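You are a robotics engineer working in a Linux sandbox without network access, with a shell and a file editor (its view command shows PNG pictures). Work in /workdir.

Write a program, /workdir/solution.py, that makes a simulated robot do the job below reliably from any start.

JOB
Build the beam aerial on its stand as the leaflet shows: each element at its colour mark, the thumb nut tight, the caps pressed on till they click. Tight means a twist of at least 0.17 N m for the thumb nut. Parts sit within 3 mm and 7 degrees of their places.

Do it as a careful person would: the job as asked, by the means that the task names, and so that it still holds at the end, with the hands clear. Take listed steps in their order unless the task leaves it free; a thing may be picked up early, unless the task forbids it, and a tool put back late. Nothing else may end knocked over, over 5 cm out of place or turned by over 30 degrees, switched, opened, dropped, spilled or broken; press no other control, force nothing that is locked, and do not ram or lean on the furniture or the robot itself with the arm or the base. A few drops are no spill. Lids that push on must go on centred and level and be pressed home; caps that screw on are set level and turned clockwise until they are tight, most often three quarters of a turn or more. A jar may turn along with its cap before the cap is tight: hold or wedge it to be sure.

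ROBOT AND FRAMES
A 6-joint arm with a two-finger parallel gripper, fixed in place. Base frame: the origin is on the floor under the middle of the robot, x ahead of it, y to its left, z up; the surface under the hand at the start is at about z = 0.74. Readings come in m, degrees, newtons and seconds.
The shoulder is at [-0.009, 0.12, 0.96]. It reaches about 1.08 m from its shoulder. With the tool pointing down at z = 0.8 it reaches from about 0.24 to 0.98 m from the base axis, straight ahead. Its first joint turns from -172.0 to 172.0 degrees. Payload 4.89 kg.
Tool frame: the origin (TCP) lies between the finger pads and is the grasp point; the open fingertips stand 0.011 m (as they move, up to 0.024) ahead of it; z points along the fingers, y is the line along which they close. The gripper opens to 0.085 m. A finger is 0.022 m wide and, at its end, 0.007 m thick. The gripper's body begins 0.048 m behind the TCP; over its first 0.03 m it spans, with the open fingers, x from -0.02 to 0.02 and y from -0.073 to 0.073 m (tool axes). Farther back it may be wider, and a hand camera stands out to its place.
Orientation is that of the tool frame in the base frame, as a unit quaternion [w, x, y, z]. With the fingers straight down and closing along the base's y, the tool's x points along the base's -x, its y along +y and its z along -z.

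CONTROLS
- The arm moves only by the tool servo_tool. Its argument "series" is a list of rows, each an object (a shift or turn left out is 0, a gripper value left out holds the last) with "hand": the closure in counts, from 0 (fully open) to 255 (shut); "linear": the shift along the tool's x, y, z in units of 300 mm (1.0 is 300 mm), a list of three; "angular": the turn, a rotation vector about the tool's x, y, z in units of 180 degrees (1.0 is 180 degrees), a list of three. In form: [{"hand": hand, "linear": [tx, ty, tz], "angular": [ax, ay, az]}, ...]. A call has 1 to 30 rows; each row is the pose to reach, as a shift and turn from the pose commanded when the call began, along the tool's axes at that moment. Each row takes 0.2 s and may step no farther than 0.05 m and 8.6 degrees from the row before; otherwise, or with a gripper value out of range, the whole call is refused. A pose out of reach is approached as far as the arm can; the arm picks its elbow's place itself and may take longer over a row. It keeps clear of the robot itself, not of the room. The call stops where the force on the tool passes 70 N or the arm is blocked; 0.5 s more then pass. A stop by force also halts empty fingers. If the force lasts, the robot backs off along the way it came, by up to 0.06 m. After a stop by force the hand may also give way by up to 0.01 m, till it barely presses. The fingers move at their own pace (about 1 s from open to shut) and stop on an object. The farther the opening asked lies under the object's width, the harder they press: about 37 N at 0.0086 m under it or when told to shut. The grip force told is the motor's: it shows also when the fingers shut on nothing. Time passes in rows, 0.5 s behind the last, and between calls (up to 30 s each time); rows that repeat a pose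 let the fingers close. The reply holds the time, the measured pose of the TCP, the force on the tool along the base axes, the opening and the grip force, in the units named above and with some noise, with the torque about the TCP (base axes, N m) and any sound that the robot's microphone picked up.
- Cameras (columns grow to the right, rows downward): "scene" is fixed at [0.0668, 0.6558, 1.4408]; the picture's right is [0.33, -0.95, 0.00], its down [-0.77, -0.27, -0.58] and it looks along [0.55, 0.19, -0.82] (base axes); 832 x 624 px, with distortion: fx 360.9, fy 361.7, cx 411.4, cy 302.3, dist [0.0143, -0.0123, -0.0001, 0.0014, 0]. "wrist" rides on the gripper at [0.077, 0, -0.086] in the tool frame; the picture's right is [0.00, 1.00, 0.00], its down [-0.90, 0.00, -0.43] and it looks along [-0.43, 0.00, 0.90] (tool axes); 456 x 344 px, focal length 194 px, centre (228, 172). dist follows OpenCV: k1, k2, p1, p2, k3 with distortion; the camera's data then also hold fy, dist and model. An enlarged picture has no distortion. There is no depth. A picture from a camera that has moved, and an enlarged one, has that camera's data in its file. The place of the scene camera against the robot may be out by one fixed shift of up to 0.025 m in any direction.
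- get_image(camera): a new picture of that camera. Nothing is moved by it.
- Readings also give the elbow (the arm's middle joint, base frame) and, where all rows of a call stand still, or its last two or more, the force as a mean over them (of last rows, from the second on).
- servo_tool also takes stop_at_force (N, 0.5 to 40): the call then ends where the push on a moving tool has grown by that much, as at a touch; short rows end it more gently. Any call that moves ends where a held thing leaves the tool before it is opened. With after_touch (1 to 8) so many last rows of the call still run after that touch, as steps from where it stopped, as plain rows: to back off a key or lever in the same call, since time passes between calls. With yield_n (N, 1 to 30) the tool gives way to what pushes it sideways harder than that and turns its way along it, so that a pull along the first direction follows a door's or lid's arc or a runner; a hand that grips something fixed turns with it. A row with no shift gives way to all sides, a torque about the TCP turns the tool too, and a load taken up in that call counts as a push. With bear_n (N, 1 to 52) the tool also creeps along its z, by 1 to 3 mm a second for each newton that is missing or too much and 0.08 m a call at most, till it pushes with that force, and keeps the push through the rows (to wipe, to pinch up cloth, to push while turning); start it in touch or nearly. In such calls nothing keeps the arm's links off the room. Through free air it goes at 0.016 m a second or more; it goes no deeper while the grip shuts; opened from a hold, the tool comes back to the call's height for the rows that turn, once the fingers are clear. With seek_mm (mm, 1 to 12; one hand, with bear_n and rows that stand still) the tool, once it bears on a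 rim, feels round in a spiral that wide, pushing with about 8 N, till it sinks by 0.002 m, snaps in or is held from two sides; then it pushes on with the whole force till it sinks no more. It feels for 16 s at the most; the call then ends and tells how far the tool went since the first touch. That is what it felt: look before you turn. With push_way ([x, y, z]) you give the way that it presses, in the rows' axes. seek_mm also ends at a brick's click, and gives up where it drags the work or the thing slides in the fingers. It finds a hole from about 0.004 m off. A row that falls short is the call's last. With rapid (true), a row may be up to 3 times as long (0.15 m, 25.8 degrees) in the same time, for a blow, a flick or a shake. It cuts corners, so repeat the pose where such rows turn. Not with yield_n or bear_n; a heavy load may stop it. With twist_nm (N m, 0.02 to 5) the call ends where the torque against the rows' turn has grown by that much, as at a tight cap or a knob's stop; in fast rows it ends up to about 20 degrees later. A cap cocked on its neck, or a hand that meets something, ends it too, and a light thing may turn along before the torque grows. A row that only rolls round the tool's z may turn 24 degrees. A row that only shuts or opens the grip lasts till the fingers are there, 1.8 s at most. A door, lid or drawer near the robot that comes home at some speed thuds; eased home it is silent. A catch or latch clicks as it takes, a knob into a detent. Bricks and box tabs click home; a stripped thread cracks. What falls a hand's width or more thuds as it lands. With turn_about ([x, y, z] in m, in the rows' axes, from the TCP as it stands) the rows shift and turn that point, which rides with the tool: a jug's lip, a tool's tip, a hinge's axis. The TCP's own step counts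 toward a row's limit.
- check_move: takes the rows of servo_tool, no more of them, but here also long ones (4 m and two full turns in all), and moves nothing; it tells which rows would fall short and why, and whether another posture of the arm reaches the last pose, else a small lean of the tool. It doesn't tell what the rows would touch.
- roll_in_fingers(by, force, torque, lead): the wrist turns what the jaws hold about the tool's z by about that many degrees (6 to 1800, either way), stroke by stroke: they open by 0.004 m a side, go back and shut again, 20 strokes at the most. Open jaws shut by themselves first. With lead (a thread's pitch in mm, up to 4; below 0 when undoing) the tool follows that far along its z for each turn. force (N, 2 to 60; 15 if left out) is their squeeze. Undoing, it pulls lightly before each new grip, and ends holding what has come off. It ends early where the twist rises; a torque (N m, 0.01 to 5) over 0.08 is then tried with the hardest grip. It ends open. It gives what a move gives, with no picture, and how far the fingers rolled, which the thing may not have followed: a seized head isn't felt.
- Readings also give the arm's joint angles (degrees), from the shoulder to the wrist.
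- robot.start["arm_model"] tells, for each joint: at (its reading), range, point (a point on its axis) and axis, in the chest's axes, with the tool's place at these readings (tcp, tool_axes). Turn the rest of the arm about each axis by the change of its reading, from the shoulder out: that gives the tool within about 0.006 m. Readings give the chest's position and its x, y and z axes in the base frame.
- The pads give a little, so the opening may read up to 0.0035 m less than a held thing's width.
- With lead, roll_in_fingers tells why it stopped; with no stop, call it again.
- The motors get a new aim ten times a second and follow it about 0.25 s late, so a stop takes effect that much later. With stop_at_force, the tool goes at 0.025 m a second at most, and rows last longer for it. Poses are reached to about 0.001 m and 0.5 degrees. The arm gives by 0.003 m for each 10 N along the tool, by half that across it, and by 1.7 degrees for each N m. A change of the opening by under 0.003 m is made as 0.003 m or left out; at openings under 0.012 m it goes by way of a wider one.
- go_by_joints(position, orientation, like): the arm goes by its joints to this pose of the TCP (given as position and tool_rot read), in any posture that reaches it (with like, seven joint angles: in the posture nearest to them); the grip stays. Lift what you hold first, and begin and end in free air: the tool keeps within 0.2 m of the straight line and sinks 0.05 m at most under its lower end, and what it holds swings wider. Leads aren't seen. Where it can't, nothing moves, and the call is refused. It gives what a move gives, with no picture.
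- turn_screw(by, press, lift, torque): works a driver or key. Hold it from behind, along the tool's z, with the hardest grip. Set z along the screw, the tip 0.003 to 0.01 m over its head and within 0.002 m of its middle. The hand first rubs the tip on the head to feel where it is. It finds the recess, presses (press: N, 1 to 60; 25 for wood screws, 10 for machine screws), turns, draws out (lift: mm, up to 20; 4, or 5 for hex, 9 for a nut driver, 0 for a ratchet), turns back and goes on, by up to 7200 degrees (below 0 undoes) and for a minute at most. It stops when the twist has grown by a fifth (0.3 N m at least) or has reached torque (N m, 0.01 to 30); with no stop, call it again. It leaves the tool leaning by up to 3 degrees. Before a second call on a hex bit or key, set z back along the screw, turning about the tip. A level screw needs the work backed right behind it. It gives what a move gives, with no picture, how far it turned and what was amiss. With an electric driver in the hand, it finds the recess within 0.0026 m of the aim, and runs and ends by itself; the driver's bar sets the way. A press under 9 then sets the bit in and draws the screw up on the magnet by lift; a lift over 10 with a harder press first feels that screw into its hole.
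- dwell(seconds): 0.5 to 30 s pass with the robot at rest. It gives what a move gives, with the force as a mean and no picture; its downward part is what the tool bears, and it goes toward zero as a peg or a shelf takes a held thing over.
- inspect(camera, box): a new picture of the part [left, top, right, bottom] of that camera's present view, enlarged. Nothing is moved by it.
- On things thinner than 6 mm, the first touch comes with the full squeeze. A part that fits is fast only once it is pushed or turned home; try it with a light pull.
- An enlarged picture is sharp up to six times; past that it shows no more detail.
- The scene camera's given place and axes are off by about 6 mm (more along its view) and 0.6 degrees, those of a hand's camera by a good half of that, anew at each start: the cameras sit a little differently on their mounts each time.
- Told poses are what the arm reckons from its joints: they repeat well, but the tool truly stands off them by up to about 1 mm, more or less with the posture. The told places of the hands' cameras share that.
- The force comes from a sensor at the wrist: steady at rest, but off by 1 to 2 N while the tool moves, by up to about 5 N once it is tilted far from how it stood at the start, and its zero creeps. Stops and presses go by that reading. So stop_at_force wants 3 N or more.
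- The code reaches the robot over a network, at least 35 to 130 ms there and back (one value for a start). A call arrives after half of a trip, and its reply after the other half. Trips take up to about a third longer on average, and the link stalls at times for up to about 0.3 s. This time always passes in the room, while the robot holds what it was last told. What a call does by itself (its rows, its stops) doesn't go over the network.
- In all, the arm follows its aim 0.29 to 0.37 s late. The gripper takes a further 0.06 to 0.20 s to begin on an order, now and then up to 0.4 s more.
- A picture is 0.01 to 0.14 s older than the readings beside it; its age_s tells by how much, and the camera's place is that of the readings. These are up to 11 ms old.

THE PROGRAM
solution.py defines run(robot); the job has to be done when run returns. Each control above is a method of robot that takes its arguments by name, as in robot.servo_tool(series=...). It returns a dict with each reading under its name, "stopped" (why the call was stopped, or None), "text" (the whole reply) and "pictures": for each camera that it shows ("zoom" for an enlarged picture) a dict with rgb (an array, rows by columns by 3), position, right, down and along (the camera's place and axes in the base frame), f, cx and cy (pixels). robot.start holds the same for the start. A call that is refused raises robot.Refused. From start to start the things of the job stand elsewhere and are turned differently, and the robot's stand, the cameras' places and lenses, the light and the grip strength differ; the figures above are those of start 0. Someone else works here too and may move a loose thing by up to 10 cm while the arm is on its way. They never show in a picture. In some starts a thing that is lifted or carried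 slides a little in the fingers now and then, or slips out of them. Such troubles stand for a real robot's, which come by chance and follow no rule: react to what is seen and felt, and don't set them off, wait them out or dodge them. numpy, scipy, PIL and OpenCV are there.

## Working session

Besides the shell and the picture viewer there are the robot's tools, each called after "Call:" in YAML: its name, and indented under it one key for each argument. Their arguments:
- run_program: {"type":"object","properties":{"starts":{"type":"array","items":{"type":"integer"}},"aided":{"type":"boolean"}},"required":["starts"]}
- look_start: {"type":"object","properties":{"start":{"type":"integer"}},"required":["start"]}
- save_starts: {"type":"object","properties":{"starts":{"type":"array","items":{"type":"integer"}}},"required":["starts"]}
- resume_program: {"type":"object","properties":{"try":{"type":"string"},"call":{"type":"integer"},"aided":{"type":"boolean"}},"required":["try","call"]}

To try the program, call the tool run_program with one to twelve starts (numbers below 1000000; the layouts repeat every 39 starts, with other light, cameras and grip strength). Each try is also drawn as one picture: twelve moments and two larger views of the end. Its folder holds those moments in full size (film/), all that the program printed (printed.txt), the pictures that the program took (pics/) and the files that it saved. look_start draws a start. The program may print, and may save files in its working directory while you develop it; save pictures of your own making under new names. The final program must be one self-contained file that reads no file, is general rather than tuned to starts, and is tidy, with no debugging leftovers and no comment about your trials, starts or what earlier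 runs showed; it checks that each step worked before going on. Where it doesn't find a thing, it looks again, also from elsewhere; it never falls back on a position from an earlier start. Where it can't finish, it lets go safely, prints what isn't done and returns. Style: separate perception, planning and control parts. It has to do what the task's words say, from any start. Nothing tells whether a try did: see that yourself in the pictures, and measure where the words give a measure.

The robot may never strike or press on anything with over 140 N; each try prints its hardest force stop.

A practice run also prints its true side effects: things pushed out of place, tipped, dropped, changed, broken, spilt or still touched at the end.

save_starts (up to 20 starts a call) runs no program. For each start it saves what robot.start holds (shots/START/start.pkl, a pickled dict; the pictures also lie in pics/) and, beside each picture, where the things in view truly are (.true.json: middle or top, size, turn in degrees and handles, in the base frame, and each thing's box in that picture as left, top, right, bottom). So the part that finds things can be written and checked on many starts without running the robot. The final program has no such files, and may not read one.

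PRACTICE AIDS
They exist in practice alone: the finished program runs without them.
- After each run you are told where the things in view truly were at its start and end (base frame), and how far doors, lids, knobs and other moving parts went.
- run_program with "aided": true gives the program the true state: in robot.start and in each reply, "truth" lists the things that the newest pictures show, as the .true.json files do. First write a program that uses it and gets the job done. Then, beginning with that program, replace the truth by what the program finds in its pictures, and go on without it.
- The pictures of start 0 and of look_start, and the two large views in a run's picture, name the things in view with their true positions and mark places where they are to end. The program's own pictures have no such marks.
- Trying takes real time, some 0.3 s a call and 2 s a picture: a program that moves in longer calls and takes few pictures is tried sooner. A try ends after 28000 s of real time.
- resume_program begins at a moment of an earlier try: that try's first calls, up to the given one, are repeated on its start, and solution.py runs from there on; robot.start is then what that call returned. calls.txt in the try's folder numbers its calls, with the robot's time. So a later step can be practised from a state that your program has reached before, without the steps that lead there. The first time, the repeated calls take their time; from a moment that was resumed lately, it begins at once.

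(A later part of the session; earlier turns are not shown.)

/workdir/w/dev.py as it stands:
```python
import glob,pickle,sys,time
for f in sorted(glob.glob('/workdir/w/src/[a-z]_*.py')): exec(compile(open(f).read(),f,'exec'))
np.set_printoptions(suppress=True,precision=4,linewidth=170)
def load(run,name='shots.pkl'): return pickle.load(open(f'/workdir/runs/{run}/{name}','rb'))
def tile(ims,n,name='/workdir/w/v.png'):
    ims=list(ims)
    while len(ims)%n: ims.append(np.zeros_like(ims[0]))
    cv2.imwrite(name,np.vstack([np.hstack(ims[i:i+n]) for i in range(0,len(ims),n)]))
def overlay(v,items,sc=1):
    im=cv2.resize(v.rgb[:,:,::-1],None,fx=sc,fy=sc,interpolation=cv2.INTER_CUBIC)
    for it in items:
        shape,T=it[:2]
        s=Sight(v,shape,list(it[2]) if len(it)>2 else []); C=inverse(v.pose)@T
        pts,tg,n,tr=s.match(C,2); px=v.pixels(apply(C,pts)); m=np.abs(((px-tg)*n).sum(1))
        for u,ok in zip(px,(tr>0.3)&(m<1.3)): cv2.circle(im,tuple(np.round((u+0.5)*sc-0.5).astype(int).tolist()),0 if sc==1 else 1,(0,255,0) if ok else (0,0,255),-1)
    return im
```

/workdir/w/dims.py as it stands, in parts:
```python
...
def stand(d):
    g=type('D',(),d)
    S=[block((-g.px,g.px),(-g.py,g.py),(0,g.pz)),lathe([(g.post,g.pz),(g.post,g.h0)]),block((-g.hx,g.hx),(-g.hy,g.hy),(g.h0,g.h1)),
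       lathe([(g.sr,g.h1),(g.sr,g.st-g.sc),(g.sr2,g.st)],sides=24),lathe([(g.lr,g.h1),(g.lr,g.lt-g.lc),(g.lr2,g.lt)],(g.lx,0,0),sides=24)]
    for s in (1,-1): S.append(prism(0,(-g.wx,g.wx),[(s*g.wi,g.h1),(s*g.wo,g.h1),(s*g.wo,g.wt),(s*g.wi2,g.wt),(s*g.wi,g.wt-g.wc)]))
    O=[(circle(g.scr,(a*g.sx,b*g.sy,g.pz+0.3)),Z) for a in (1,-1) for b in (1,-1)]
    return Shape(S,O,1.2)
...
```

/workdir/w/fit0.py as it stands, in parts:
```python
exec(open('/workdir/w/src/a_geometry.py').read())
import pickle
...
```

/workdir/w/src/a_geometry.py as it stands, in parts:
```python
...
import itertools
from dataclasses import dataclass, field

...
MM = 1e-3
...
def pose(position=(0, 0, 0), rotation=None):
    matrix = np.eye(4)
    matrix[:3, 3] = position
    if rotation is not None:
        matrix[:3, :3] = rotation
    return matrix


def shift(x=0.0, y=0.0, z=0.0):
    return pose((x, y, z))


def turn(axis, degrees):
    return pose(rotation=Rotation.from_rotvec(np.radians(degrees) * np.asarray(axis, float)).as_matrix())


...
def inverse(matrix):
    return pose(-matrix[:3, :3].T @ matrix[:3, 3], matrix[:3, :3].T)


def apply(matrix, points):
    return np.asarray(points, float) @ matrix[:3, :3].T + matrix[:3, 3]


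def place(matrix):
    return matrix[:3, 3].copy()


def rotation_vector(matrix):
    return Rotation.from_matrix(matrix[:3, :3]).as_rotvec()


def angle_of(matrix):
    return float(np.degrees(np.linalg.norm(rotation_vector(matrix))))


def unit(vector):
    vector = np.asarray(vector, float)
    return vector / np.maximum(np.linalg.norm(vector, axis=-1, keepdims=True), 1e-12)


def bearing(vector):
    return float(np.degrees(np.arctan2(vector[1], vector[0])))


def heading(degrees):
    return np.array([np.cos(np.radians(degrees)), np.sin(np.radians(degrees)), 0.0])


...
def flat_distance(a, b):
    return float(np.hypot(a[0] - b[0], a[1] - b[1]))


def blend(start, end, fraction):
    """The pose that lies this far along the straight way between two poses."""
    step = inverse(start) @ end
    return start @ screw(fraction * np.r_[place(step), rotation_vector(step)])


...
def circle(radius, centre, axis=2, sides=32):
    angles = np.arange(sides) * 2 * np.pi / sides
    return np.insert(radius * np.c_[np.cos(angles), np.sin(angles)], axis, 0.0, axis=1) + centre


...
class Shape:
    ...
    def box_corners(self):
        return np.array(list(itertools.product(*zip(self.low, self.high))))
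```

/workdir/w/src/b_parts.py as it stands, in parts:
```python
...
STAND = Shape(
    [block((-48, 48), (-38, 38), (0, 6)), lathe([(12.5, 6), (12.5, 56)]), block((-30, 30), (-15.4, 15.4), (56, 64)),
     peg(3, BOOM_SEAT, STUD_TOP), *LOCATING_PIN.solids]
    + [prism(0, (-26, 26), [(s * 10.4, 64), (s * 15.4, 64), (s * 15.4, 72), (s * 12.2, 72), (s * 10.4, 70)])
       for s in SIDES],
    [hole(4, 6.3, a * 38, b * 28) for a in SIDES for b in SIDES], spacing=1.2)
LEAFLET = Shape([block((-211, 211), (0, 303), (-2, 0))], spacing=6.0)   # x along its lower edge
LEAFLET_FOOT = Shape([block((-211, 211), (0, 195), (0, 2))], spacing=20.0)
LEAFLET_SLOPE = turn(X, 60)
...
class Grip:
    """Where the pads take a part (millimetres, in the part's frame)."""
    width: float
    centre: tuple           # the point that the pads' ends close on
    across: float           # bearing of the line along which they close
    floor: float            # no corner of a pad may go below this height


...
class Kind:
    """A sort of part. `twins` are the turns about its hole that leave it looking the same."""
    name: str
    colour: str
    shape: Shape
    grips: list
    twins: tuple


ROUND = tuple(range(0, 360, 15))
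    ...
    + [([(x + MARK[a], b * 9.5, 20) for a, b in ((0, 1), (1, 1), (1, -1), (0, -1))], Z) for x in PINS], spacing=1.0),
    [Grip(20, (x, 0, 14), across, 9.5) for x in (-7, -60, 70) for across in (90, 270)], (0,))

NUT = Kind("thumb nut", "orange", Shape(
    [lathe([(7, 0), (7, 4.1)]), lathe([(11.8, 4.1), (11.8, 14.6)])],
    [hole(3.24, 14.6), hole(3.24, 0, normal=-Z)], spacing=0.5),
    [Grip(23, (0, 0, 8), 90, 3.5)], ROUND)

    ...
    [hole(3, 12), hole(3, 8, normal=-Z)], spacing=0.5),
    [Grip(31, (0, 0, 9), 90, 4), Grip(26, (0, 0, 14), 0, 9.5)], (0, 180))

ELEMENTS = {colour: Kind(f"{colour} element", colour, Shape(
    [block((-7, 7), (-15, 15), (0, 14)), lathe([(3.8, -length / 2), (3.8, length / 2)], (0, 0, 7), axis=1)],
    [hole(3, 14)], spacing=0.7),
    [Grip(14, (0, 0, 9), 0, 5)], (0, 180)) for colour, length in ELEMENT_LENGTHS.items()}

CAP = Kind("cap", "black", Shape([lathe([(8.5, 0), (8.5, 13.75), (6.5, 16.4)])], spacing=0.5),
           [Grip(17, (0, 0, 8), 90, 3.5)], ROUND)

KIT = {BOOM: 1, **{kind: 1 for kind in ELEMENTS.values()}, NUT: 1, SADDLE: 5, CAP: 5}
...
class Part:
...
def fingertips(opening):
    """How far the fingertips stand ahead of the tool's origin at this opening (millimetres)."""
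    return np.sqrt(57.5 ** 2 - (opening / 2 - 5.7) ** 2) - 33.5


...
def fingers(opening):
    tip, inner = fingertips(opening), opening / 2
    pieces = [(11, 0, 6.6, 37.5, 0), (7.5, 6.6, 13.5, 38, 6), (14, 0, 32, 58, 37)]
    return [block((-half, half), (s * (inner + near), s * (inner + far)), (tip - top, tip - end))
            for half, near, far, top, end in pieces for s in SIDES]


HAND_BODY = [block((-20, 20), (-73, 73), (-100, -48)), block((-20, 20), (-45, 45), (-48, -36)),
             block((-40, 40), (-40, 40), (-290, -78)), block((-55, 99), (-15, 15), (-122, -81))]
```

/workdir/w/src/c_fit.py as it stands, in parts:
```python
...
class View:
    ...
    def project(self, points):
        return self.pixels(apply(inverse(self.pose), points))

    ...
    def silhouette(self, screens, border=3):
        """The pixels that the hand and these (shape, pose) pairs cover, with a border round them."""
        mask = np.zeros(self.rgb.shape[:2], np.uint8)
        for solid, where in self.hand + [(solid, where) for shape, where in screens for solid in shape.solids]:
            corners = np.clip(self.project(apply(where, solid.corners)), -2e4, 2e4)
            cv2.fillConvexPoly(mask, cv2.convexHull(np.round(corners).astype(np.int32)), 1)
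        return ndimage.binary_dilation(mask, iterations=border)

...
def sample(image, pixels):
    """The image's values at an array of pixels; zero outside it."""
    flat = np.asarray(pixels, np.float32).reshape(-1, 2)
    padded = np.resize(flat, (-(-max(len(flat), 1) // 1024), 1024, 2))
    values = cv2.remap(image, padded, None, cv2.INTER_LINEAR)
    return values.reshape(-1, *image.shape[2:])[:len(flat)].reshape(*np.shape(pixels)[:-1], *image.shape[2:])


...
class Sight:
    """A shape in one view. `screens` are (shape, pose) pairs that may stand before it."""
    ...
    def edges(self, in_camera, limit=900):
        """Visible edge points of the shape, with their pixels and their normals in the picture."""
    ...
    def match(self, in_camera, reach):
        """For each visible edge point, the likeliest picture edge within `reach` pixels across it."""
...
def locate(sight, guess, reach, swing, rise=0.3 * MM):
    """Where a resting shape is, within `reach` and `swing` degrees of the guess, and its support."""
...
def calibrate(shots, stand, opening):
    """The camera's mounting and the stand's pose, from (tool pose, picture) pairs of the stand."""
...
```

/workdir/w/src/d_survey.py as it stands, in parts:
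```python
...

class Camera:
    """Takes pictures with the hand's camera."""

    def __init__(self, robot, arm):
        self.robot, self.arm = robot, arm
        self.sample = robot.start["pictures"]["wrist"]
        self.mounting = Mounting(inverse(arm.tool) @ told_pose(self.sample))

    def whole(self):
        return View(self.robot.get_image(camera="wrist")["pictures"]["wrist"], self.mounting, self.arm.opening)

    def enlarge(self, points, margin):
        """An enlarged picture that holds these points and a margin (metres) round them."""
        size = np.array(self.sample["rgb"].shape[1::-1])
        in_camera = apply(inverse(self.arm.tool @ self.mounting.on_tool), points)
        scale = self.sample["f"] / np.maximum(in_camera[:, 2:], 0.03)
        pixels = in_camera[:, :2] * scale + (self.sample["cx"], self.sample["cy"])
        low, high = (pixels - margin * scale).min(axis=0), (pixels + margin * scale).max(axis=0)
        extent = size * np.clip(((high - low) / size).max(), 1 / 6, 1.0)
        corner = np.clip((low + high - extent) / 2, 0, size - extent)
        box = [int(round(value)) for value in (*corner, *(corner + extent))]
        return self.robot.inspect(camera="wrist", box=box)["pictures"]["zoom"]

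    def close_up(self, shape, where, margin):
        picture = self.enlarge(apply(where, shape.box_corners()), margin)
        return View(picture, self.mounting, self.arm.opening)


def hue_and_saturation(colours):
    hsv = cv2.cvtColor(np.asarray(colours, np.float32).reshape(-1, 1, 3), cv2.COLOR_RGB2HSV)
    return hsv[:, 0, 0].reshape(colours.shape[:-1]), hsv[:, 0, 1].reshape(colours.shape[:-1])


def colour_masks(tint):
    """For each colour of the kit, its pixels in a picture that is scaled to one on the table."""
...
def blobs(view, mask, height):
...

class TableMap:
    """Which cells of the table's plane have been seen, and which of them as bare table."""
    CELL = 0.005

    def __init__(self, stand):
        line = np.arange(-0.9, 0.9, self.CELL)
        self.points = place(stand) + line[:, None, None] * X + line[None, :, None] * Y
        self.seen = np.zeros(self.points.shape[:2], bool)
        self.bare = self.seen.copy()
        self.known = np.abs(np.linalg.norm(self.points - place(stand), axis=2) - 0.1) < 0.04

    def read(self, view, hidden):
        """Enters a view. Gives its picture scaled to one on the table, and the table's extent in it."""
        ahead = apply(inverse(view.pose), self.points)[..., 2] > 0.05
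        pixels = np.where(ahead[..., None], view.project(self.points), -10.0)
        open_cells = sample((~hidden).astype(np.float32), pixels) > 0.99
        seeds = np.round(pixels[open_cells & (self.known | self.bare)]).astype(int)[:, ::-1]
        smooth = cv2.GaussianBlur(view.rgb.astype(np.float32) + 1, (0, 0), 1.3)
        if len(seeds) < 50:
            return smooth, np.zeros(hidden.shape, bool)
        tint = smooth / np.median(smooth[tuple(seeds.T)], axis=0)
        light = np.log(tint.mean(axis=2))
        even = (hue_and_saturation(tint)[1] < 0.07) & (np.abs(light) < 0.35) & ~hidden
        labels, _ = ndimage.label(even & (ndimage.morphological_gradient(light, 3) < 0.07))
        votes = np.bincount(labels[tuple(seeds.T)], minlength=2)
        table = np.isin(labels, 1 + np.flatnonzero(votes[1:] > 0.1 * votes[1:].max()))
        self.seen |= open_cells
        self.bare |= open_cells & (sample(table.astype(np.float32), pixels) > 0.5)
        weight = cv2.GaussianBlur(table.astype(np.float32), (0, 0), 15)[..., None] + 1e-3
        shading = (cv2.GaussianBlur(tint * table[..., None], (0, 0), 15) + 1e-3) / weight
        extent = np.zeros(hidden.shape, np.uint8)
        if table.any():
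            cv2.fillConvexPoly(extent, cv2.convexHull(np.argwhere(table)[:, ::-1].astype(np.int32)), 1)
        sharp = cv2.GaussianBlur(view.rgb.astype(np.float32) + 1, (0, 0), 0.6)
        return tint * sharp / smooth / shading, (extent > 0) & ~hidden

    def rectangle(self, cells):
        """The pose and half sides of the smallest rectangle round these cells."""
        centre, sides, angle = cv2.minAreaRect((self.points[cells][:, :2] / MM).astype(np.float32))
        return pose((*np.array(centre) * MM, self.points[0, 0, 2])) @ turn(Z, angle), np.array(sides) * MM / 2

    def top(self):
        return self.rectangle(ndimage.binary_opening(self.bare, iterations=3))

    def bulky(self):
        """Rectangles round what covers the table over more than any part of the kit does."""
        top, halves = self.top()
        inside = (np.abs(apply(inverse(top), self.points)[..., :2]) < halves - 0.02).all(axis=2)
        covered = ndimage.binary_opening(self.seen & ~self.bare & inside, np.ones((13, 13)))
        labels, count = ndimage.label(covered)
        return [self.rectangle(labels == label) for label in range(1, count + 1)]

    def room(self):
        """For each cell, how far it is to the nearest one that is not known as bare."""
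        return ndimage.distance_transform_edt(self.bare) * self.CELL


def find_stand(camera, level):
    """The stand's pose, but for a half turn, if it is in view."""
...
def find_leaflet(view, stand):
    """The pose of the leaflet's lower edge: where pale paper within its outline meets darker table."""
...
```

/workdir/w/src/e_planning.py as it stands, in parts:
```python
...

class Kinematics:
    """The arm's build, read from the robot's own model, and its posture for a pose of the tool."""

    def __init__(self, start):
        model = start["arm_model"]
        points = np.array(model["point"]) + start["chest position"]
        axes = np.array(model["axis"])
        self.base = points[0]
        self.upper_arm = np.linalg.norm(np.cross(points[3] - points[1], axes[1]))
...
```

View /workdir/w/v.png

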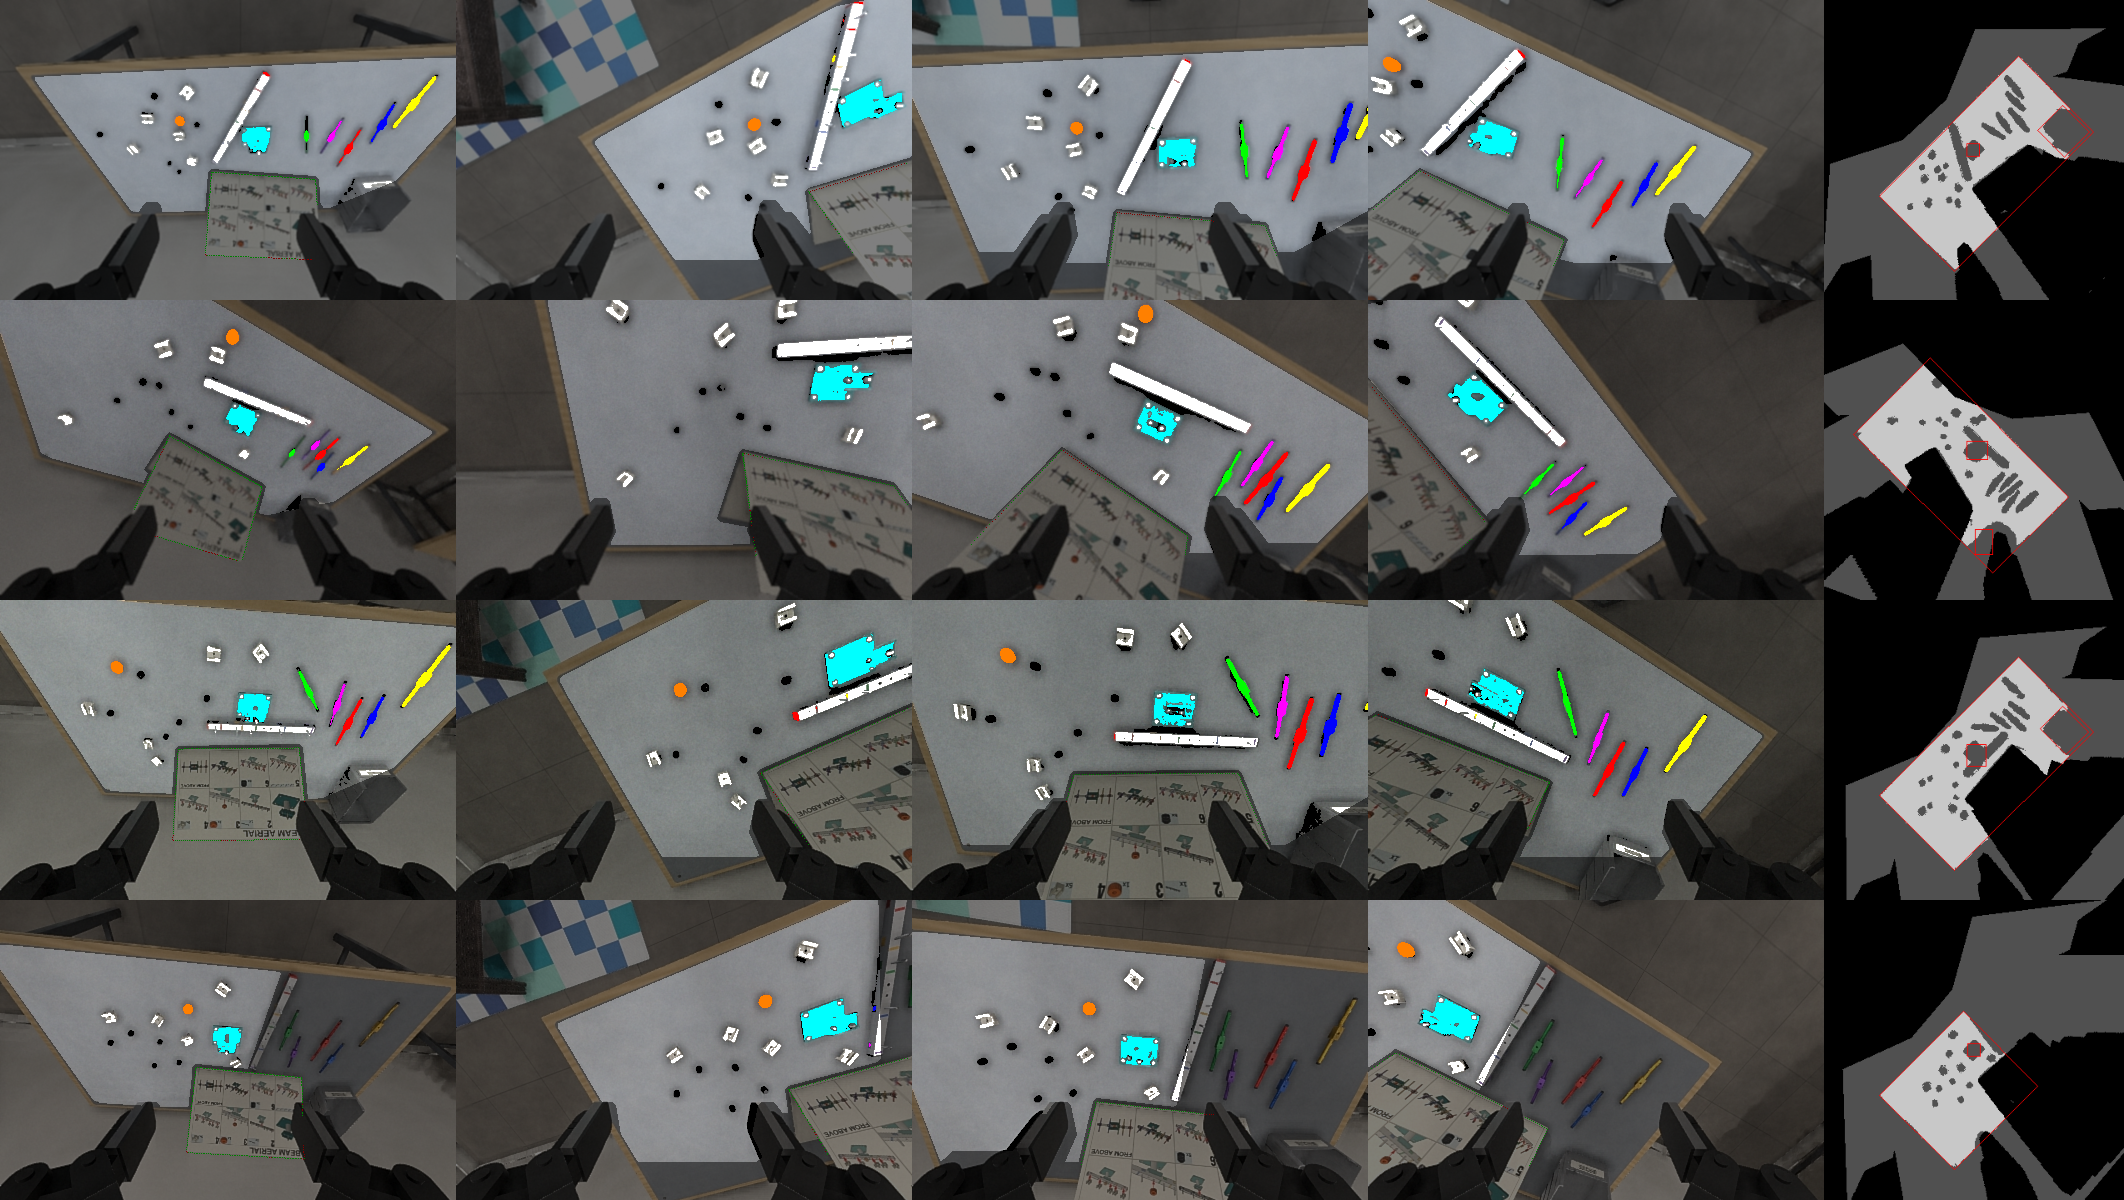

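```bash
cd /workdir; python - <<'EOF'
s=open('w/src/d_survey.py').read()
old=s[s.index('class TableMap:'):s.index('    def rectangle(self')]
new='''class TableMap:
    """Which cells of the table's plane have been seen, and which of them as bare table."""
    CELL = 0.005

    def __init__(self, stand):
        line = np.arange(-0.9, 0.9, self.CELL)
        self.points = place(stand) + line[:, None, None] * X + line[None, :, None] * Y
        self.round_stand = np.abs(np.linalg.norm(self.points - place(stand), axis=2) - 0.1) < 0.04
        self.seen, self.bare = np.zeros((2, len(line), len(line)), bool)

    def read(self, view, hidden):
        """Enters a view. Gives its picture scaled to one on the table, and the table's extent in it."""
        pixels = np.clip(view.project(self.points), -2e4, 2e4)

        def cells(mask):
            return sample(mask.astype(np.float32), pixels) > 0.9

        def mask_of(chosen):
            return tuple(np.round(pixels[chosen]).astype(int).T[::-1])

        shown = cells(~hidden)
        seeds = shown & (self.round_stand | self.bare)
        smooth, sharp = (cv2.GaussianBlur(view.rgb.astype(np.float32) + 1, (0, 0), blur) for blur in (1.3, 0.6))
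        extent, table = np.zeros(hidden.shape, np.uint8), np.zeros(hidden.shape, np.float32)
        if seeds.sum() < 50:
            return sharp, extent > 0
        colour = np.median(smooth[mask_of(seeds)], axis=0)
        light = np.log((smooth / colour).mean(axis=2))
        even = (hue_and_saturation(smooth / colour)[1] < 0.07) & (np.abs(light) < 0.35)
        labels, count = ndimage.label(shown & cells(even & (ndimage.morphological_gradient(light, 3) < 0.07)))
        areas = np.bincount(labels.ravel(), minlength=count + 1) * self.CELL ** 2
        wide = (labels > 0) & (areas[labels] > 0.04)
        seeded = (labels > 0) & np.isin(labels, labels[seeds & (wide | self.bare)])
        bare = seeded | (wide & np.isin(labels, labels[ndimage.binary_dilation(seeded, iterations=20)]))
        self.seen |= shown
        self.bare |= bare
        if self.bare.any():
            outline = cv2.convexHull(pixels[self.bare & (np.abs(pixels) < 2e3).all(axis=2)].astype(np.int32))
            cv2.fillConvexPoly(extent, outline, 1)
        table[mask_of(bare)] = 1
        weight = cv2.GaussianBlur(table, (0, 0), 15)[..., None] + 1e-3
        shading = (cv2.GaussianBlur(smooth * table[..., None], (0, 0), 15) + 1e-3 * colour) / weight
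        return sharp / shading, (extent > 0) & ~hidden

'''
s=s.replace(old,new)
old=s[s.index('        covered = ndimage.binary_opening'):s.index('        labels, count = ndimage.label(covered)')]
s=s.replace(old,'''        disc = cv2.getStructuringElement(cv2.MORPH_ELLIPSE, (13, 13))
        covered = ndimage.binary_opening(self.seen & ~self.bare & inside, disc)
''')
s=s.replace('''    def room(self):
        """For each cell, how far it is to the nearest one that is not known as bare."""
        return ndimage.distance_transform_edt(self.bare) * self.CELL
''','''    def spots(self):
        """Points of the table, a few centimetres apart and well away from its edges."""
        top, halves = self.top()
        points = self.points[::6, ::6][self.bare[::6, ::6]]
        return points[(np.abs(apply(inverse(top), points)[:, :2]) < halves - 0.1).all(axis=1)]


class Scene:
    """What is known of the workplace."""

    def __init__(self, stand, leaflet):
        self.stand, self.leaflet = stand, leaflet
        self.map = TableMap(stand)
        self.parts = []

    @property
    def level(self):
        return self.stand[2, 3]

    def paper(self):
        if self.leaflet is None:
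            return []
        return [(LEAFLET, self.leaflet @ LEAFLET_SLOPE), (LEAFLET_FOOT, self.leaflet)]

    def things(self, without=None):
        """The (shape, pose) pairs of the stand and of the parts."""
        return [(STAND, self.stand)] + [(part.kind.shape, part.pose) for part in self.parts if part is not without]

    def near(self, where, reach, without=None):
        return [(shape, other) for shape, other in self.things(without)
                if shape.distance(apply(inverse(other), place(where))) < reach]

    def loose(self, kind=None):
        return [part for part in self.parts if not part.mounted and kind in (None, part.kind)]

    def missing(self):
        return [kind for kind, count in KIT.items() if sum(part.kind is kind for part in self.parts) < count]
''')
s+='''

def resting(kind, attitude, centre, degrees, level):
    """The pose of a part that lies on the table in this attitude, its middle over this point."""
    turned = turn(Z, degrees) @ attitude
    middle = apply(turned, (kind.shape.low + kind.shape.high) / 2)
    lowest = apply(turned, np.vstack([solid.corners for solid in kind.shape.solids]))[:, 2].min()
    return shift(centre[0] - middle[0], centre[1] - middle[1], level - lowest) @ turned


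def recognise(camera, scene, kind, blob):
    """The part of this kind that makes this blob, or None."""
    sides = (kind.shape.high - kind.shape.low)[:2]
    if sides.max() > 0.1:
        if not 0.65 * sides.max() < blob.length < 1.25 * sides.max():
            return None
        reach, swing = 0.012 + abs(sides.max() - blob.length) / 2, 7
        bearings = [blob.bearing - 90 * sides.argmax() + half for half in (0, 180) if half == 0 or half not in kind.twins]
    else:
        if not 0.007 < blob.length < 0.075:
            return None
        reach, swing, bearings = 0.01 + blob.length / 4, 0 if kind.twins is ROUND else 90, [0]
    guesses = [resting(kind, pose(), blob.centre, degrees, scene.level) for degrees in bearings]
    view = camera.close_up(kind.shape, guesses[0], reach + 0.005)
    sight = Sight(view, kind.shape, scene.near(guesses[0], 0.2))
    where, support = max((locate(sight, guess, reach, swing) for guess in guesses), key=lambda found: found[1])
    trace("recognise", kind.name, place(where), round(support, 2), view=view, items=[(kind.shape, where, sight.screens)])
    return Part(kind, where) if support > BORNE_OUT else None


def scan(camera, scene):
    """Adds to the scene the parts that show from where the camera is, and maps the table."""
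    view = camera.whole()
    tint, extent = scene.map.read(view, view.silhouette(scene.things() + scene.paper()))
    masks = colour_masks(tint)
    for kind in scene.missing():
        known = view.silhouette(scene.things(), 2)
        for blob in blobs(view, masks[kind.colour] & extent & ~known, scene.level + 0.012):
            if not scene.near(pose(blob.centre), 0.003) and (part := recognise(camera, scene, kind, blob)):
                middle = pose(apply(part.pose, (kind.shape.low + kind.shape.high) / 2))
                if not scene.near(middle, 0.002):
                    scene.parts.append(part)
'''
s=s.replace('''class Camera:''','''BORNE_OUT = 0.42    # a shape counts as seen when this share of its edges shows


class Camera:''')
open('w/src/d_survey.py','w').write(s)

s=open('w/src/b_parts.py').read()
s=s.replace('''    centre: tuple           # the point that the pads' ends close on
    across: float           # bearing of the line along which they close
    floor: float            # no corner of a pad may go below this height
''','''    along: float            # where on the part's x they close
    across: float           # bearing of the line along which they close
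    floor: float            # height of their lowest corner
''')
s=s.replace("Grip(20, (x, 0, 14), across, 9.5)","Grip(20, x, across, 9.5)").replace("Grip(23, (0, 0, 8), 90, 3.5)","Grip(23, 0, 90, 3.5)").replace("Grip(31, (0, 0, 9), 90, 4), Grip(26, (0, 0, 14), 0, 9.5)","Grip(31, 0, 90, 4), Grip(26, 0, 0, 9.5)").replace("Grip(14, (0, 0, 9), 0, 5)","Grip(14, 0, 0, 5)").replace("Grip(17, (0, 0, 8), 90, 3.5)","Grip(17, 0, 90, 3.5)")
open('w/src/b_parts.py','w').write(s)

s=open('w/src/e_planning.py').read()
s=s.replace('''class Kinematics:''','''class Boxes:
    """A set of boxes, each with its own pose and half sides."""

    def __init__(self, frames, halves):
        self.frames, self.halves = np.reshape(frames, (-1, 4, 4)), np.reshape(halves, (-1, 3))

    @classmethod
    def round(cls, solids, margin=0.0):
        low, high = (np.array([end(solid.corners, axis=0) for solid in solids]) for end in (np.min, np.max))
        return cls([pose(middle) for middle in (low + high) / 2], (high - low) / 2 + margin)

    @classmethod
    def bar(cls, start, end, side, radius):
        along = unit(end - start)
        return cls(pose((start + end) / 2, np.c_[along, side, np.cross(along, side)]),
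                   (np.linalg.norm(end - start) / 2 + radius, radius, radius))

    @classmethod
    def join(cls, sets):
        return cls(np.concatenate([boxes.frames for boxes in sets]), np.concatenate([boxes.halves for boxes in sets]))

    def at(self, where):
        return Boxes(where @ self.frames, self.halves)

    def gap(self, other, enough=0.02):
        """The least distance between the two sets (never overrated), up to `enough`."""
        apart = other.frames[None, :, :3, 3] - self.frames[:, None, :3, 3]
        outside = np.abs(np.einsum("ijk,jkl->ijl", apart, other.frames[:, :3, :3])) - other.halves
        mine, theirs = np.nonzero(outside.max(axis=2) < np.linalg.norm(self.halves, axis=1)[:, None] + enough)
        if not len(mine):
            return enough
        first, second = (frames[:, :3, :3].transpose(0, 2, 1) for frames in (self.frames[mine], other.frames[theirs]))
        crossed = np.cross(first[:, :, None], second[:, None]).reshape(-1, 9, 3)
        axes = unit(np.concatenate([first, second, crossed], axis=1))
        gaps = np.abs(axes @ apart[mine, theirs, :, None])
        for sides, halves in ((first, self.halves[mine]), (second, other.halves[theirs])):
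            gaps -= np.abs(axes @ sides.transpose(0, 2, 1)) @ halves[:, :, None]
        gaps[np.linalg.norm(axes, axis=2) < 0.5] = -1.0
        return min(enough, float(gaps.max(axis=1).min()))


@functools.lru_cache(maxsize=None)
def shape_boxes(shape):
    return Boxes.round(shape.solids)


@functools.lru_cache(maxsize=None)
def hand_boxes(opening):
    return Boxes.round(fingers(opening) + HAND_BODY)


class Kinematics:''')
s+='''
    def between(self, start, end):
        """Poses from one to the other in short steps, the last joint turning within its range."""
        rolls = self.roll(start), self.roll(end)
        swing = abs(rolls[1] - rolls[0]) + np.degrees(np.arccos(np.clip(start[:3, 2] @ end[:3, 2], -1, 1)))
        count = int(max(np.linalg.norm(place(end) - place(start)) / 0.03, swing / 6)) + 1
        return [self.tool((1 - t) * place(start) + t * place(end), unit((1 - t) * start[:3, 2] + t * end[:3, 2]),
                          (1 - t) * rolls[0] + t * rolls[1]) for t in np.arange(1, count + 1) / count]

    def drawn_in(self, tool, distance, height):
        """This pose, at another height and so much nearer to the robot."""
        position = place(tool) - distance * heading(bearing(place(tool) - self.base))
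        return self.tool(np.r_[position[:2], height], tool[:3, 2], self.roll(tool))

    def looking_at(self, point, camera, distance, roll, lean):
        """The tool's pose that has this point in the middle of the picture; it leans outward by `lean`."""
        axis = np.sin(np.radians(lean)) * heading(bearing(point - self.base)) - np.cos(np.radians(lean)) * Z
        tool = self.tool(point, axis, roll)
        return pose(point - apply(tool @ camera, distance * Z)) @ tool


STAND_OFF = 0.045       # the hand stops this far from a part before it takes it
SPARE = 10              # millimetres that the jaws open beyond a part's width


@dataclass
class Grasp:
    """A way to take a part. `tool` is the hand's pose in the part's frame, `twin` turns that frame."""
    tool: np.ndarray
    width: float
    opening: float
    twin: float = 0.0
    cost: float = 0.0


def grasp_of(grip, lean, skew=0.0):
    """The grasp that leans about the line along which the pads close, that line being `skew` off."""
    across = heading(grip.across + skew)
    upright = pose((grip.along * MM, 0, grip.floor * MM), np.c_[np.cross(across, -Z), across, -Z])
    side = 11 * MM * np.sign(lean)
    corner = -side * np.cos(np.radians(lean)) * (1 - abs(lean) / 60)
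    tool = upright @ shift(corner) @ turn(Y, lean) @ shift(side, 0, -fingertips(grip.width) * MM)
    span = (grip.width + 22 * abs(np.sin(np.radians(skew)))) / np.cos(np.radians(skew))
    return Grasp(tool, grip.width, round(span + SPARE), cost=abs(lean) / 8 + abs(skew) / 3 + abs(grip.along) / 25)


class Planner:
    """Finds grasps and paths that keep clear of all that the scene holds."""

    def __init__(self, kinematics, scene):
        self.kinematics, self.scene = kinematics, scene
        self.furniture = []

    def note_furniture(self):
        """Takes from the table's map the wall behind the table and whatever is bulky on it."""
        top, halves = self.scene.map.top()
        sides = [(top @ turn(Z, 90 * k) @ shift(halves[k % 2] + 0.11), halves[k % 2]) for k in range(4)]
        wall, _ = min(sides, key=lambda side: (side[1] > halves.min(), -flat_distance(place(side[0]), self.kinematics.base)))
        self.furniture = [Boxes(wall, (0.1, 2.0, 2.0))]
        self.furniture += [Boxes(where, (*(halves + 0.015), 0.14)) for where, halves in self.scene.map.bulky()]

    def obstacles(self, without=None, extra=()):
        table = Boxes(shift(z=self.scene.level - 0.5), (3.0, 3.0, 0.5))
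        paper = [Boxes.round(shape.solids, 0.008).at(where) for shape, where in self.scene.paper()]
        things = [shape_boxes(shape).at(where) for shape, where in [*self.scene.things(without), *extra]]
        return Boxes.join([table, *paper, *self.furniture, *things])

    def clearance(self, tool, opening, obstacles, load=None):
        """How clear the arm, the hand and a load (boxes in the tool's frame) are; -1 out of reach."""
        links = self.kinematics.links(tool)
        if links is None:
            return -1.0
        carried = [load.at(tool)] if load else []
        return Boxes.join([links, hand_boxes(round(opening)).at(tool), *carried]).gap(obstacles)

    def path(self, start, goal, opening, obstacles, load=None):
        """Poses that lead up from the start, across and down to the goal, or None."""
        arm = self.kinematics

        def leg(first, second, margin):
            poses = arm.between(first, second)
            return poses if all(self.clearance(p, opening, obstacles, load) >= margin for p in poses) else None

        def climb(end, height):
            margin = min(0.01, self.clearance(end, opening, obstacles, load) - 0.002)
            ups = (arm.drawn_in(end, distance, height) for distance in (0, 0.02, 0.05, 0.1, 0.18))
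            return next((up for up in ups if leg(end, up, margin) and arm.links(up)), None)

        if self.clearance(goal, opening, obstacles, load) < 0.002:
            return None
        for rise in (0, 0.03, 0.07, 0.12, 0.2, 0.3):
            height = max(start[2, 3], goal[2, 3]) + rise
            up, over = climb(start, height), climb(goal, height)
            if up is None or over is None:
                continue
            for distance in (0, 0.1, 0.2):
                stops = [up, arm.drawn_in(up, distance, height), arm.drawn_in(over, distance, height), over]
                if all(leg(first, second, 0.01) for first, second in zip(stops, stops[1:])):
                    stops = [start, *stops, goal]
                    return [p for first, second in zip(stops, stops[1:]) if not np.allclose(first, second, atol=1e-4)
                            for p in arm.between(first, second)] or [goal]
        return None

    def strain(self, tool, clearance):
        """What speaks against a pose: little room, and the last joint near its end."""
        return 2.0 * max(0.0, 1 - clearance / 0.008) + (self.kinematics.roll(tool) / 150) ** 2

    def picking(self, part, grasp, obstacles):
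        """This grasp on the best of the part's twin poses, or None."""
        load = shape_boxes(part.kind.shape).at(inverse(grasp.tool))
        if hand_boxes(grasp.opening).gap(load) < 0.002:
            return None
        options = []
        for twin in part.kind.twins:
            tool = part.pose @ turn(Z, twin) @ grasp.tool
            room = self.clearance(tool, grasp.opening, obstacles)
            if room < 0.0025:
                continue
            others = [self.clearance(tool @ shift(z=-STAND_OFF * t), grasp.opening, obstacles) for t in (0.5, 1)]
            others += [self.clearance(shift(z=STAND_OFF * t) @ tool, grasp.width, obstacles, load) for t in (0.4, 1)]
            if min(others) >= 0.0025:
                options.append(replace(grasp, twin=twin, cost=grasp.cost + self.strain(tool, min(others))))
        return min(options, key=lambda option: option.cost, default=None)

    def placing(self, kind, tool_on_part, opening, seat, obstacles):
        """The best twin of a seat for a part that is held like this, and its cost; or None."""
        options = []
        for twin in kind.twins:
            tool = seat @ turn(Z, twin) @ tool_on_part
            room = [self.clearance(shift(z=height) @ tool, opening, obstacles) for height in (kind.drop, 0.03, 0.06)]
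            if min(room) >= 0.0005:
                options.append((seat @ turn(Z, twin), self.strain(tool, min(room[1:]))))
        return min(options, key=lambda option: option[1], default=None)

    def direct(self, part, seat, extra=()):
        """The best grasp with which a part goes from where it lies to its seat, or None."""
        obstacles, options = self.obstacles(part, extra), []
        for grip, lean in itertools.product(part.kind.grips, (0,) if part.kind is NUT else (0, -12, 12)):
            grasp = self.picking(part, grasp_of(grip, lean), obstacles)
            if grasp and (placed := self.placing(part.kind, grasp.tool, grasp.opening, seat, obstacles)):
                options.append(replace(grasp, cost=grasp.cost + placed[1]))
        return min(options, key=lambda option: option.cost, default=None)

    def grasps(self, part, extra=()):
        """All the grasps that get a part off the table, the best first."""
        obstacles = self.obstacles(part, extra)
        skews = (0, -20, 20, -40, 40) if part.kind in ELEMENTS.values() else (0,)
        options = [self.picking(part, grasp_of(grip, lean, skew), obstacles)
                   for grip, lean, skew in itertools.product(part.kind.grips, range(-48, 49, 12), skews)]
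        return sorted(filter(None, options), key=lambda option: option.cost)

    def parking(self, part, tool_on_part, opening, extra=()):
        """A free pose on the table, in easy reach, where a part that is held like this can be left."""
        obstacles = self.obstacles(part, extra)
        raised = Boxes(obstacles.frames[1:], obstacles.halves[1:])
        column = Boxes(pose((part.kind.shape.low + part.kind.shape.high) / 2),
                       (part.kind.shape.high - part.kind.shape.low) / 2 + (0.03, 0.03, 0.12))
        spots = self.scene.map.spots()
        radii = np.linalg.norm((spots - self.kinematics.base)[:, :2], axis=1)
        costs = np.linalg.norm(spots - place(part.pose), axis=1) + 4 * np.maximum(np.abs(radii - 0.66) - 0.14, 0)
        for spot in spots[np.argsort(costs)][:400]:
            for swing in (0, 180, 30, -30, 150, -150, 90, -90):
                degrees = bearing(spot - self.kinematics.base) + 180 + swing - bearing(tool_on_part[:3, 0])
                where = pose(spot) @ turn(Z, degrees)
                if column.at(where).gap(raised) > 0 and all(
                        self.clearance(shift(z=height) @ where @ tool_on_part, opening, raised) > 0.012
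                        for height in (0, STAND_OFF)) and self.clearance(where @ tool_on_part, opening, obstacles) > 0:
                    return where
        return None
'''
open('w/src/e_planning.py','w').write(s)
s=open('w/src/a_geometry.py').read()
s=s.replace('import dataclass, field','import dataclass, field, replace')
open('w/src/a_geometry.py','w').write(s)
s=open('w/src/b_parts.py').read()
s=s.replace('''    twins: tuple
''','''    twins: tuple
    drop: float = 0.0       # it may be let go this far over its seat
''').replace("for across in (90, 270)], (0,))","for across in (90, 270)], (0,), 2 * MM)").replace("Grip(26, 0, 0, 9.5)], (0, 180))","Grip(26, 0, 0, 9.5)], (0, 180), 2 * MM)").replace("[Grip(14, 0, 0, 5)], (0, 180))","[Grip(14, 0, 0, 5)], (0, 180), 6 * MM)")
open('w/src/b_parts.py','w').write(s)
EOF
cat > w/src/f_control.py <<'EOF'


# =============================================================================
# Control: the arm and the jaws
# =============================================================================

class Setback(Exception):
    """A step went wrong in a way that another try may mend."""


class Arm:
    """Moves the tool through poses of the base frame, and keeps the latest readings."""
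    COUNTS, OPENINGS = (255, 225, 200, 170, 128, 0), (0, 9.9, 18.0, 27.9, 41.8, 85.3)

    def __init__(self, robot):
        self.robot = robot
        self.note(robot.start)
        self.aim = self.tool

    def note(self, reply):
        self.reply = reply
        self.tool = pose(reply["position"], Rotation.from_quat(np.roll(reply["tool_rot"], -1)).as_matrix())
        self.opening = reply["opening"]
        self.force = np.array(reply["ft_force"])

    def follow(self, poses, jaws=None, **options):
        """Goes through poses that lie close together. Tells whether it got there without a stop."""
        steps = []
        for start, end in zip([self.aim, *poses], poses):
            step = inverse(start) @ end
            count = int(max(np.linalg.norm(place(step)) / 0.045, angle_of(step) / 8)) + 1
            steps += [blend(start, end, (k + 1) / count) for k in range(count)]
        for first in range(0, len(steps), 30):
            moves = [inverse(self.aim) @ step for step in steps[first:first + 30]]
            rows = [{"linear": (place(move) / 0.3).tolist(), "angular": (rotation_vector(move) / np.pi).tolist()}
                    for move in moves]
            if jaws is not None:
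                rows[0]["hand"] = round(float(np.interp(jaws, self.OPENINGS, self.COUNTS)))
            self.note(self.robot.servo_tool(series=rows, **options))
            self.aim = self.aim @ moves[-1]
            if self.reply["stopped"]:
                self.aim = self.tool
                return False
        return True

    def travel(self, poses):
        """Goes through free air and comes to rest at the last pose."""
        if not self.follow([*poses, poses[-1], poses[-1]]):
            raise Setback(f"the arm was stopped on its way: {self.reply['stopped']}")
        if np.linalg.norm(place(self.tool) - place(self.aim)) > 1.5 * MM:
            self.trim(self.aim, 1.0 * MM)

    def trim(self, goal, tolerance=0.45 * MM):
        """Makes small moves until the readings show the tool at the goal."""
        for _ in range(6):
            error = inverse(self.tool) @ goal
            if np.linalg.norm(place(error)) < tolerance and angle_of(error) < 0.4:
                break
            self.aim = self.tool
            self.follow([goal] * 3)
        self.aim = goal

    def feel(self, goal, force):
        """Goes slowly and straight toward the goal. Tells whether it touched something before."""
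        count = int(np.linalg.norm(place(goal) - place(self.aim)) / (2 * MM)) + 1
        return not self.follow([blend(self.aim, goal, (k + 1) / count) for k in range(count)], stop_at_force=force)

    def rise(self, height):
        self.travel([shift(z=height * k / 3) @ self.aim for k in (1, 2, 3)])

    def set_jaws(self, opening):
        """Opens or shuts the jaws to so many millimetres; at zero they grip as hard as they can."""
        self.follow([self.aim] * 3, jaws=opening)

    def roll(self, **options):
        self.note(self.robot.roll_in_fingers(**options))
        self.aim = self.tool
EOF
cat > w/src/g_job.py <<'EOF'


# =============================================================================
# The job
# =============================================================================

TABLE_GUESS = 0.74
OVERVIEW = (0.5, 0.48, 25)      # radius, height over the table and outward lean of the tool
NEAR_VIEW = (0.72, 0.38, -5)
STATIONS = [(0, NEAR_VIEW), (-28, NEAR_VIEW), (-30, OVERVIEW), (30, OVERVIEW), (28, NEAR_VIEW)]
MORE_STATIONS = [(14, (0.8, 0.33, 5)), (-14, (0.8, 0.33, 5)), (-40, (0.78, 0.33, 5)), (-45, (0.55, 0.38, -10)),
                 (0, (0.55, 0.3, 10)), (45, (0.55, 0.38, -10)), (40, (0.78, 0.33, 5))]
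CALIBRATION_VIEWS = [(0.22, 0, 0), (0.22, -65, 0), (0.22, -130, 0), (0.25, -90, 28), (0.25, 0, 25), (0.25, 90, 28),
                     (0.22, 130, 0), (0.22, 65, 0), (0.24, 0, -25), (0.35, 0, 0)]     # distance, roll, lean


class GiveUp(Exception):
    """The job can't be finished."""


class Job:
    def __init__(self, robot):
        self.arm = Arm(robot)
        self.camera = Camera(robot, self.arm)
        self.kinematics = Kinematics(robot.start)
        self.scene = self.planner = None

    # ---- getting about ----

    def station(self, azimuth, view, level):
        radius, height, lean = view
        position = np.r_[(self.kinematics.base + radius * heading(azimuth))[:2], level + height]
        return self.kinematics.tool(position, apply(turn(Z, azimuth) @ turn(Y, -lean), -Z), 0)

    def way_to(self, goal, held=None):
        load = shape_boxes(held.kind.shape).at(held.in_hand) if held else None
        return self.planner.path(self.arm.aim, goal, self.arm.opening / MM, self.planner.obstacles(held), load)

    def go(self, goal, held=None):
        path = self.way_to(goal, held)
        if path is None:
            raise Setback("there is no clear way")
        self.arm.travel(path)

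    # ---- looking round ----

    def overlook(self, azimuth):
        """Goes to the high view of the table, by a way that passes over everything on it."""
        now = bearing(place(self.arm.aim) - self.kinematics.base)
        stops = [self.arm.aim] + [self.station(degrees, OVERVIEW, TABLE_GUESS)
                                  for degrees in np.linspace(now, azimuth, 2 + int(abs(azimuth - now) / 25))]
        self.arm.travel([step for first, second in zip(stops, stops[1:]) for step in self.kinematics.between(first, second)])

    def find_workplace(self):
        """Finds the stand and the leaflet, and calibrates the camera on the stand."""
        start = bearing(place(self.arm.tool) - self.kinematics.base)
        self.arm.set_jaws(85)
        for swing in (0, 35, -35, 70, -70, 105, -105):
            self.overlook(np.clip(start + swing, -140, 140))
            if (stand := find_stand(self.camera, TABLE_GUESS)) is not None:
                break
        else:
            raise GiveUp("the stand isn't to be seen")
        self.azimuth = bearing(place(stand) - self.kinematics.base)
        self.overlook(self.azimuth)
        self.take_stock(stand)
        shots = []
        for distance, roll, lean in CALIBRATION_VIEWS:
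            goal = self.kinematics.looking_at(place(stand) + 0.05 * Z, self.camera.mounting.on_tool, distance, roll, lean)
            if path := self.way_to(goal):
                self.arm.travel(path + [goal] * 3)
                shots.append((self.arm.tool, self.camera.enlarge(apply(stand, STAND.box_corners()), 0.012)))
        self.camera.mounting, stand, support = calibrate(shots, stand, self.arm.opening)
        trace("calibrated", len(shots), place(stand), bearing(stand[:3, 0]), support, self.camera.mounting.drift,
              place(self.camera.mounting.correction), self.camera.mounting.lens)
        if support < BORNE_OUT or len(shots) < 5:
            raise Setback("the stand doesn't show clearly")
        self.go(self.station(self.azimuth, OVERVIEW, self.scene.level))
        self.take_stock(stand)

    def take_stock(self, stand):
        view = self.camera.whole()
        self.scene = Scene(stand, find_leaflet(view, stand))
        self.planner = Planner(self.kinematics, self.scene)
        self.scene.map.read(view, view.silhouette(self.scene.things() + self.scene.paper()))
        trace("leaflet", view=view, items=self.scene.paper()[:1] + self.scene.things())

    def survey(self, stations, wanted=None):
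        """Scans the table from these stations; with `wanted`, only till no part of that kind is missing."""
        self.arm.set_jaws(85)
        for swing, view in stations:
            if wanted and wanted not in self.scene.missing():
                return
            if path := self.way_to(self.station(self.azimuth + swing, view, self.scene.level)):
                self.arm.travel(path)
                scan(self.camera, self.scene)

    def prepare(self):
        self.find_workplace()
        self.survey(STATIONS)
        for kind in self.scene.missing():
            self.survey(MORE_STATIONS, kind)
        self.planner.note_furniture()


def run(robot):
    job = Job(robot)
    job.prepare()
    trace("scene", scene=job.scene, planner=job.planner)
EOF
cat > w/hooks.py <<'EOF'


# ---- development only ----
import pickle as _pickle, time as _time, traceback as _tb
np.set_printoptions(suppress=True, precision=4, linewidth=200)
_log = None; _count = [0]; _calls = []
def _overlay(v, items):
    im = cv2.resize(v.rgb[:, :, ::-1], None, fx=1.5, fy=1.5, interpolation=cv2.INTER_CUBIC)
    for it in items:
        shape, T = it[:2]
        s = Sight(v, shape, list(it[2]) if len(it) > 2 else []); C = inverse(v.pose) @ T
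        pts, tg, n, tr = s.match(C, 2)
        if not len(pts): continue
        px = v.pixels(apply(C, pts)); m = np.abs(((px - tg) * n).sum(1))
        for u, ok in zip(px, (tr > 0.3) & (m < 1.3)):
            cv2.circle(im, tuple(np.round((u + 0.5) * 1.5 - 0.5).astype(int).tolist()), 0, (0, 255, 0) if ok else (0, 0, 255), -1)
    return im
def trace(*words, view=None, items=(), scene=None, planner=None):
    text = " ".join(f"{w:.3f}" if isinstance(w, float) else str(w) for w in words)
    if view is not None:
        _count[0] += 1
        im = _overlay(view, items); cv2.putText(im, f"{_count[0]} " + text[:70], (4, 16), 0, 0.5, (0, 255, 255), 1)
        cv2.imwrite(f"t{_count[0]:03d}.jpg", im); text += f" <t{_count[0]:03d}>"
    if scene is not None:
        _pickle.dump(dict(stand=scene.stand, leaflet=scene.leaflet, parts=[(p.kind.name, p.pose, p.mounted) for p in scene.parts], seen=scene.map.seen, bare=scene.map.bare, points=scene.map.points[0, 0], furniture=[(b.frames, b.halves) for b in planner.furniture]), open(words[0] + ".pkl", "wb"))
        text += " missing " + str([k.name for k in scene.missing()]) + f" n={len(scene.parts)}"
    if _log: _log.write(text + "\n"); _log.flush()
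class _Recorder:
    def __init__(s, robot): s.r = robot; s.start = robot.start; s.Refused = robot.Refused; _calls.append(("start", {}, robot.start))
    def __getattr__(s, name):
        def call(**kw):
            r = getattr(s.r, name)(**kw); _calls.append((name, kw, r))
            if name not in ("inspect", "get_image"):
                known = ("time_s", "position", "tool_rot", "ft_", "opening", "grip_force", "joint", "elbow", "chest")
                rest = " | ".join(l for l in r["text"].splitlines() if l.strip() and not l.startswith(known))
                o = {k: v for k, v in kw.items() if k != "series"}
                hand = kw.get("series", [{}])[0].get("hand", "")
                if o or rest or hand != "" or r["stopped"]:
                    _log.write(f"   #{len(_calls)-1} t={r['time_s']} {name} {len(kw.get('series', []))} {o} h={hand} p={r['position']} f={r['ft_force']} tq={r['ft_torque']} op={r['opening']} g={r['grip_force']} {rest[:400]}\n")
            return r
        return call
_run = run
def run(robot):
    global _log
    _log = open("log.txt", "w"); t = _time.time()
    try: _run(_Recorder(robot))
    except Exception: _log.write(_tb.format_exc()); print(_tb.format_exc()[-600:])
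    finally:
        _log.write(f"real {_time.time()-t:.0f}s cpu {_time.process_time():.0f}s calls {len(_calls)}\n"); _log.flush()
        _pickle.dump(_calls, open("calls.pkl", "wb"))
EOF
cat > w/build.sh <<'EOF'
#!/bin/sh
cd /workdir; cat w/src/[a-z]_*.py w/hooks.py $1 > solution.py; python -m py_compile solution.py && wc -l solution.py
EOF
chmod +x w/build.sh; w/build.sh; sed -i '1a def trace(*a,**k): pass' w/dev.py; python w/t10.py; df -h /workdir | tail -1
```

```text
1301 solution.py
0.15972256660461426 [0.6708 0.759  0.74  ]
0.17146635055541992 [ 0.8936 -0.3411  0.74  ]
0.18731307983398438 [0.587  0.6447 0.74  ]
0.1708676815032959 [0.6039 0.7735 0.74  ]
/dev/vda        252G  1.8G   80G   3% /
```

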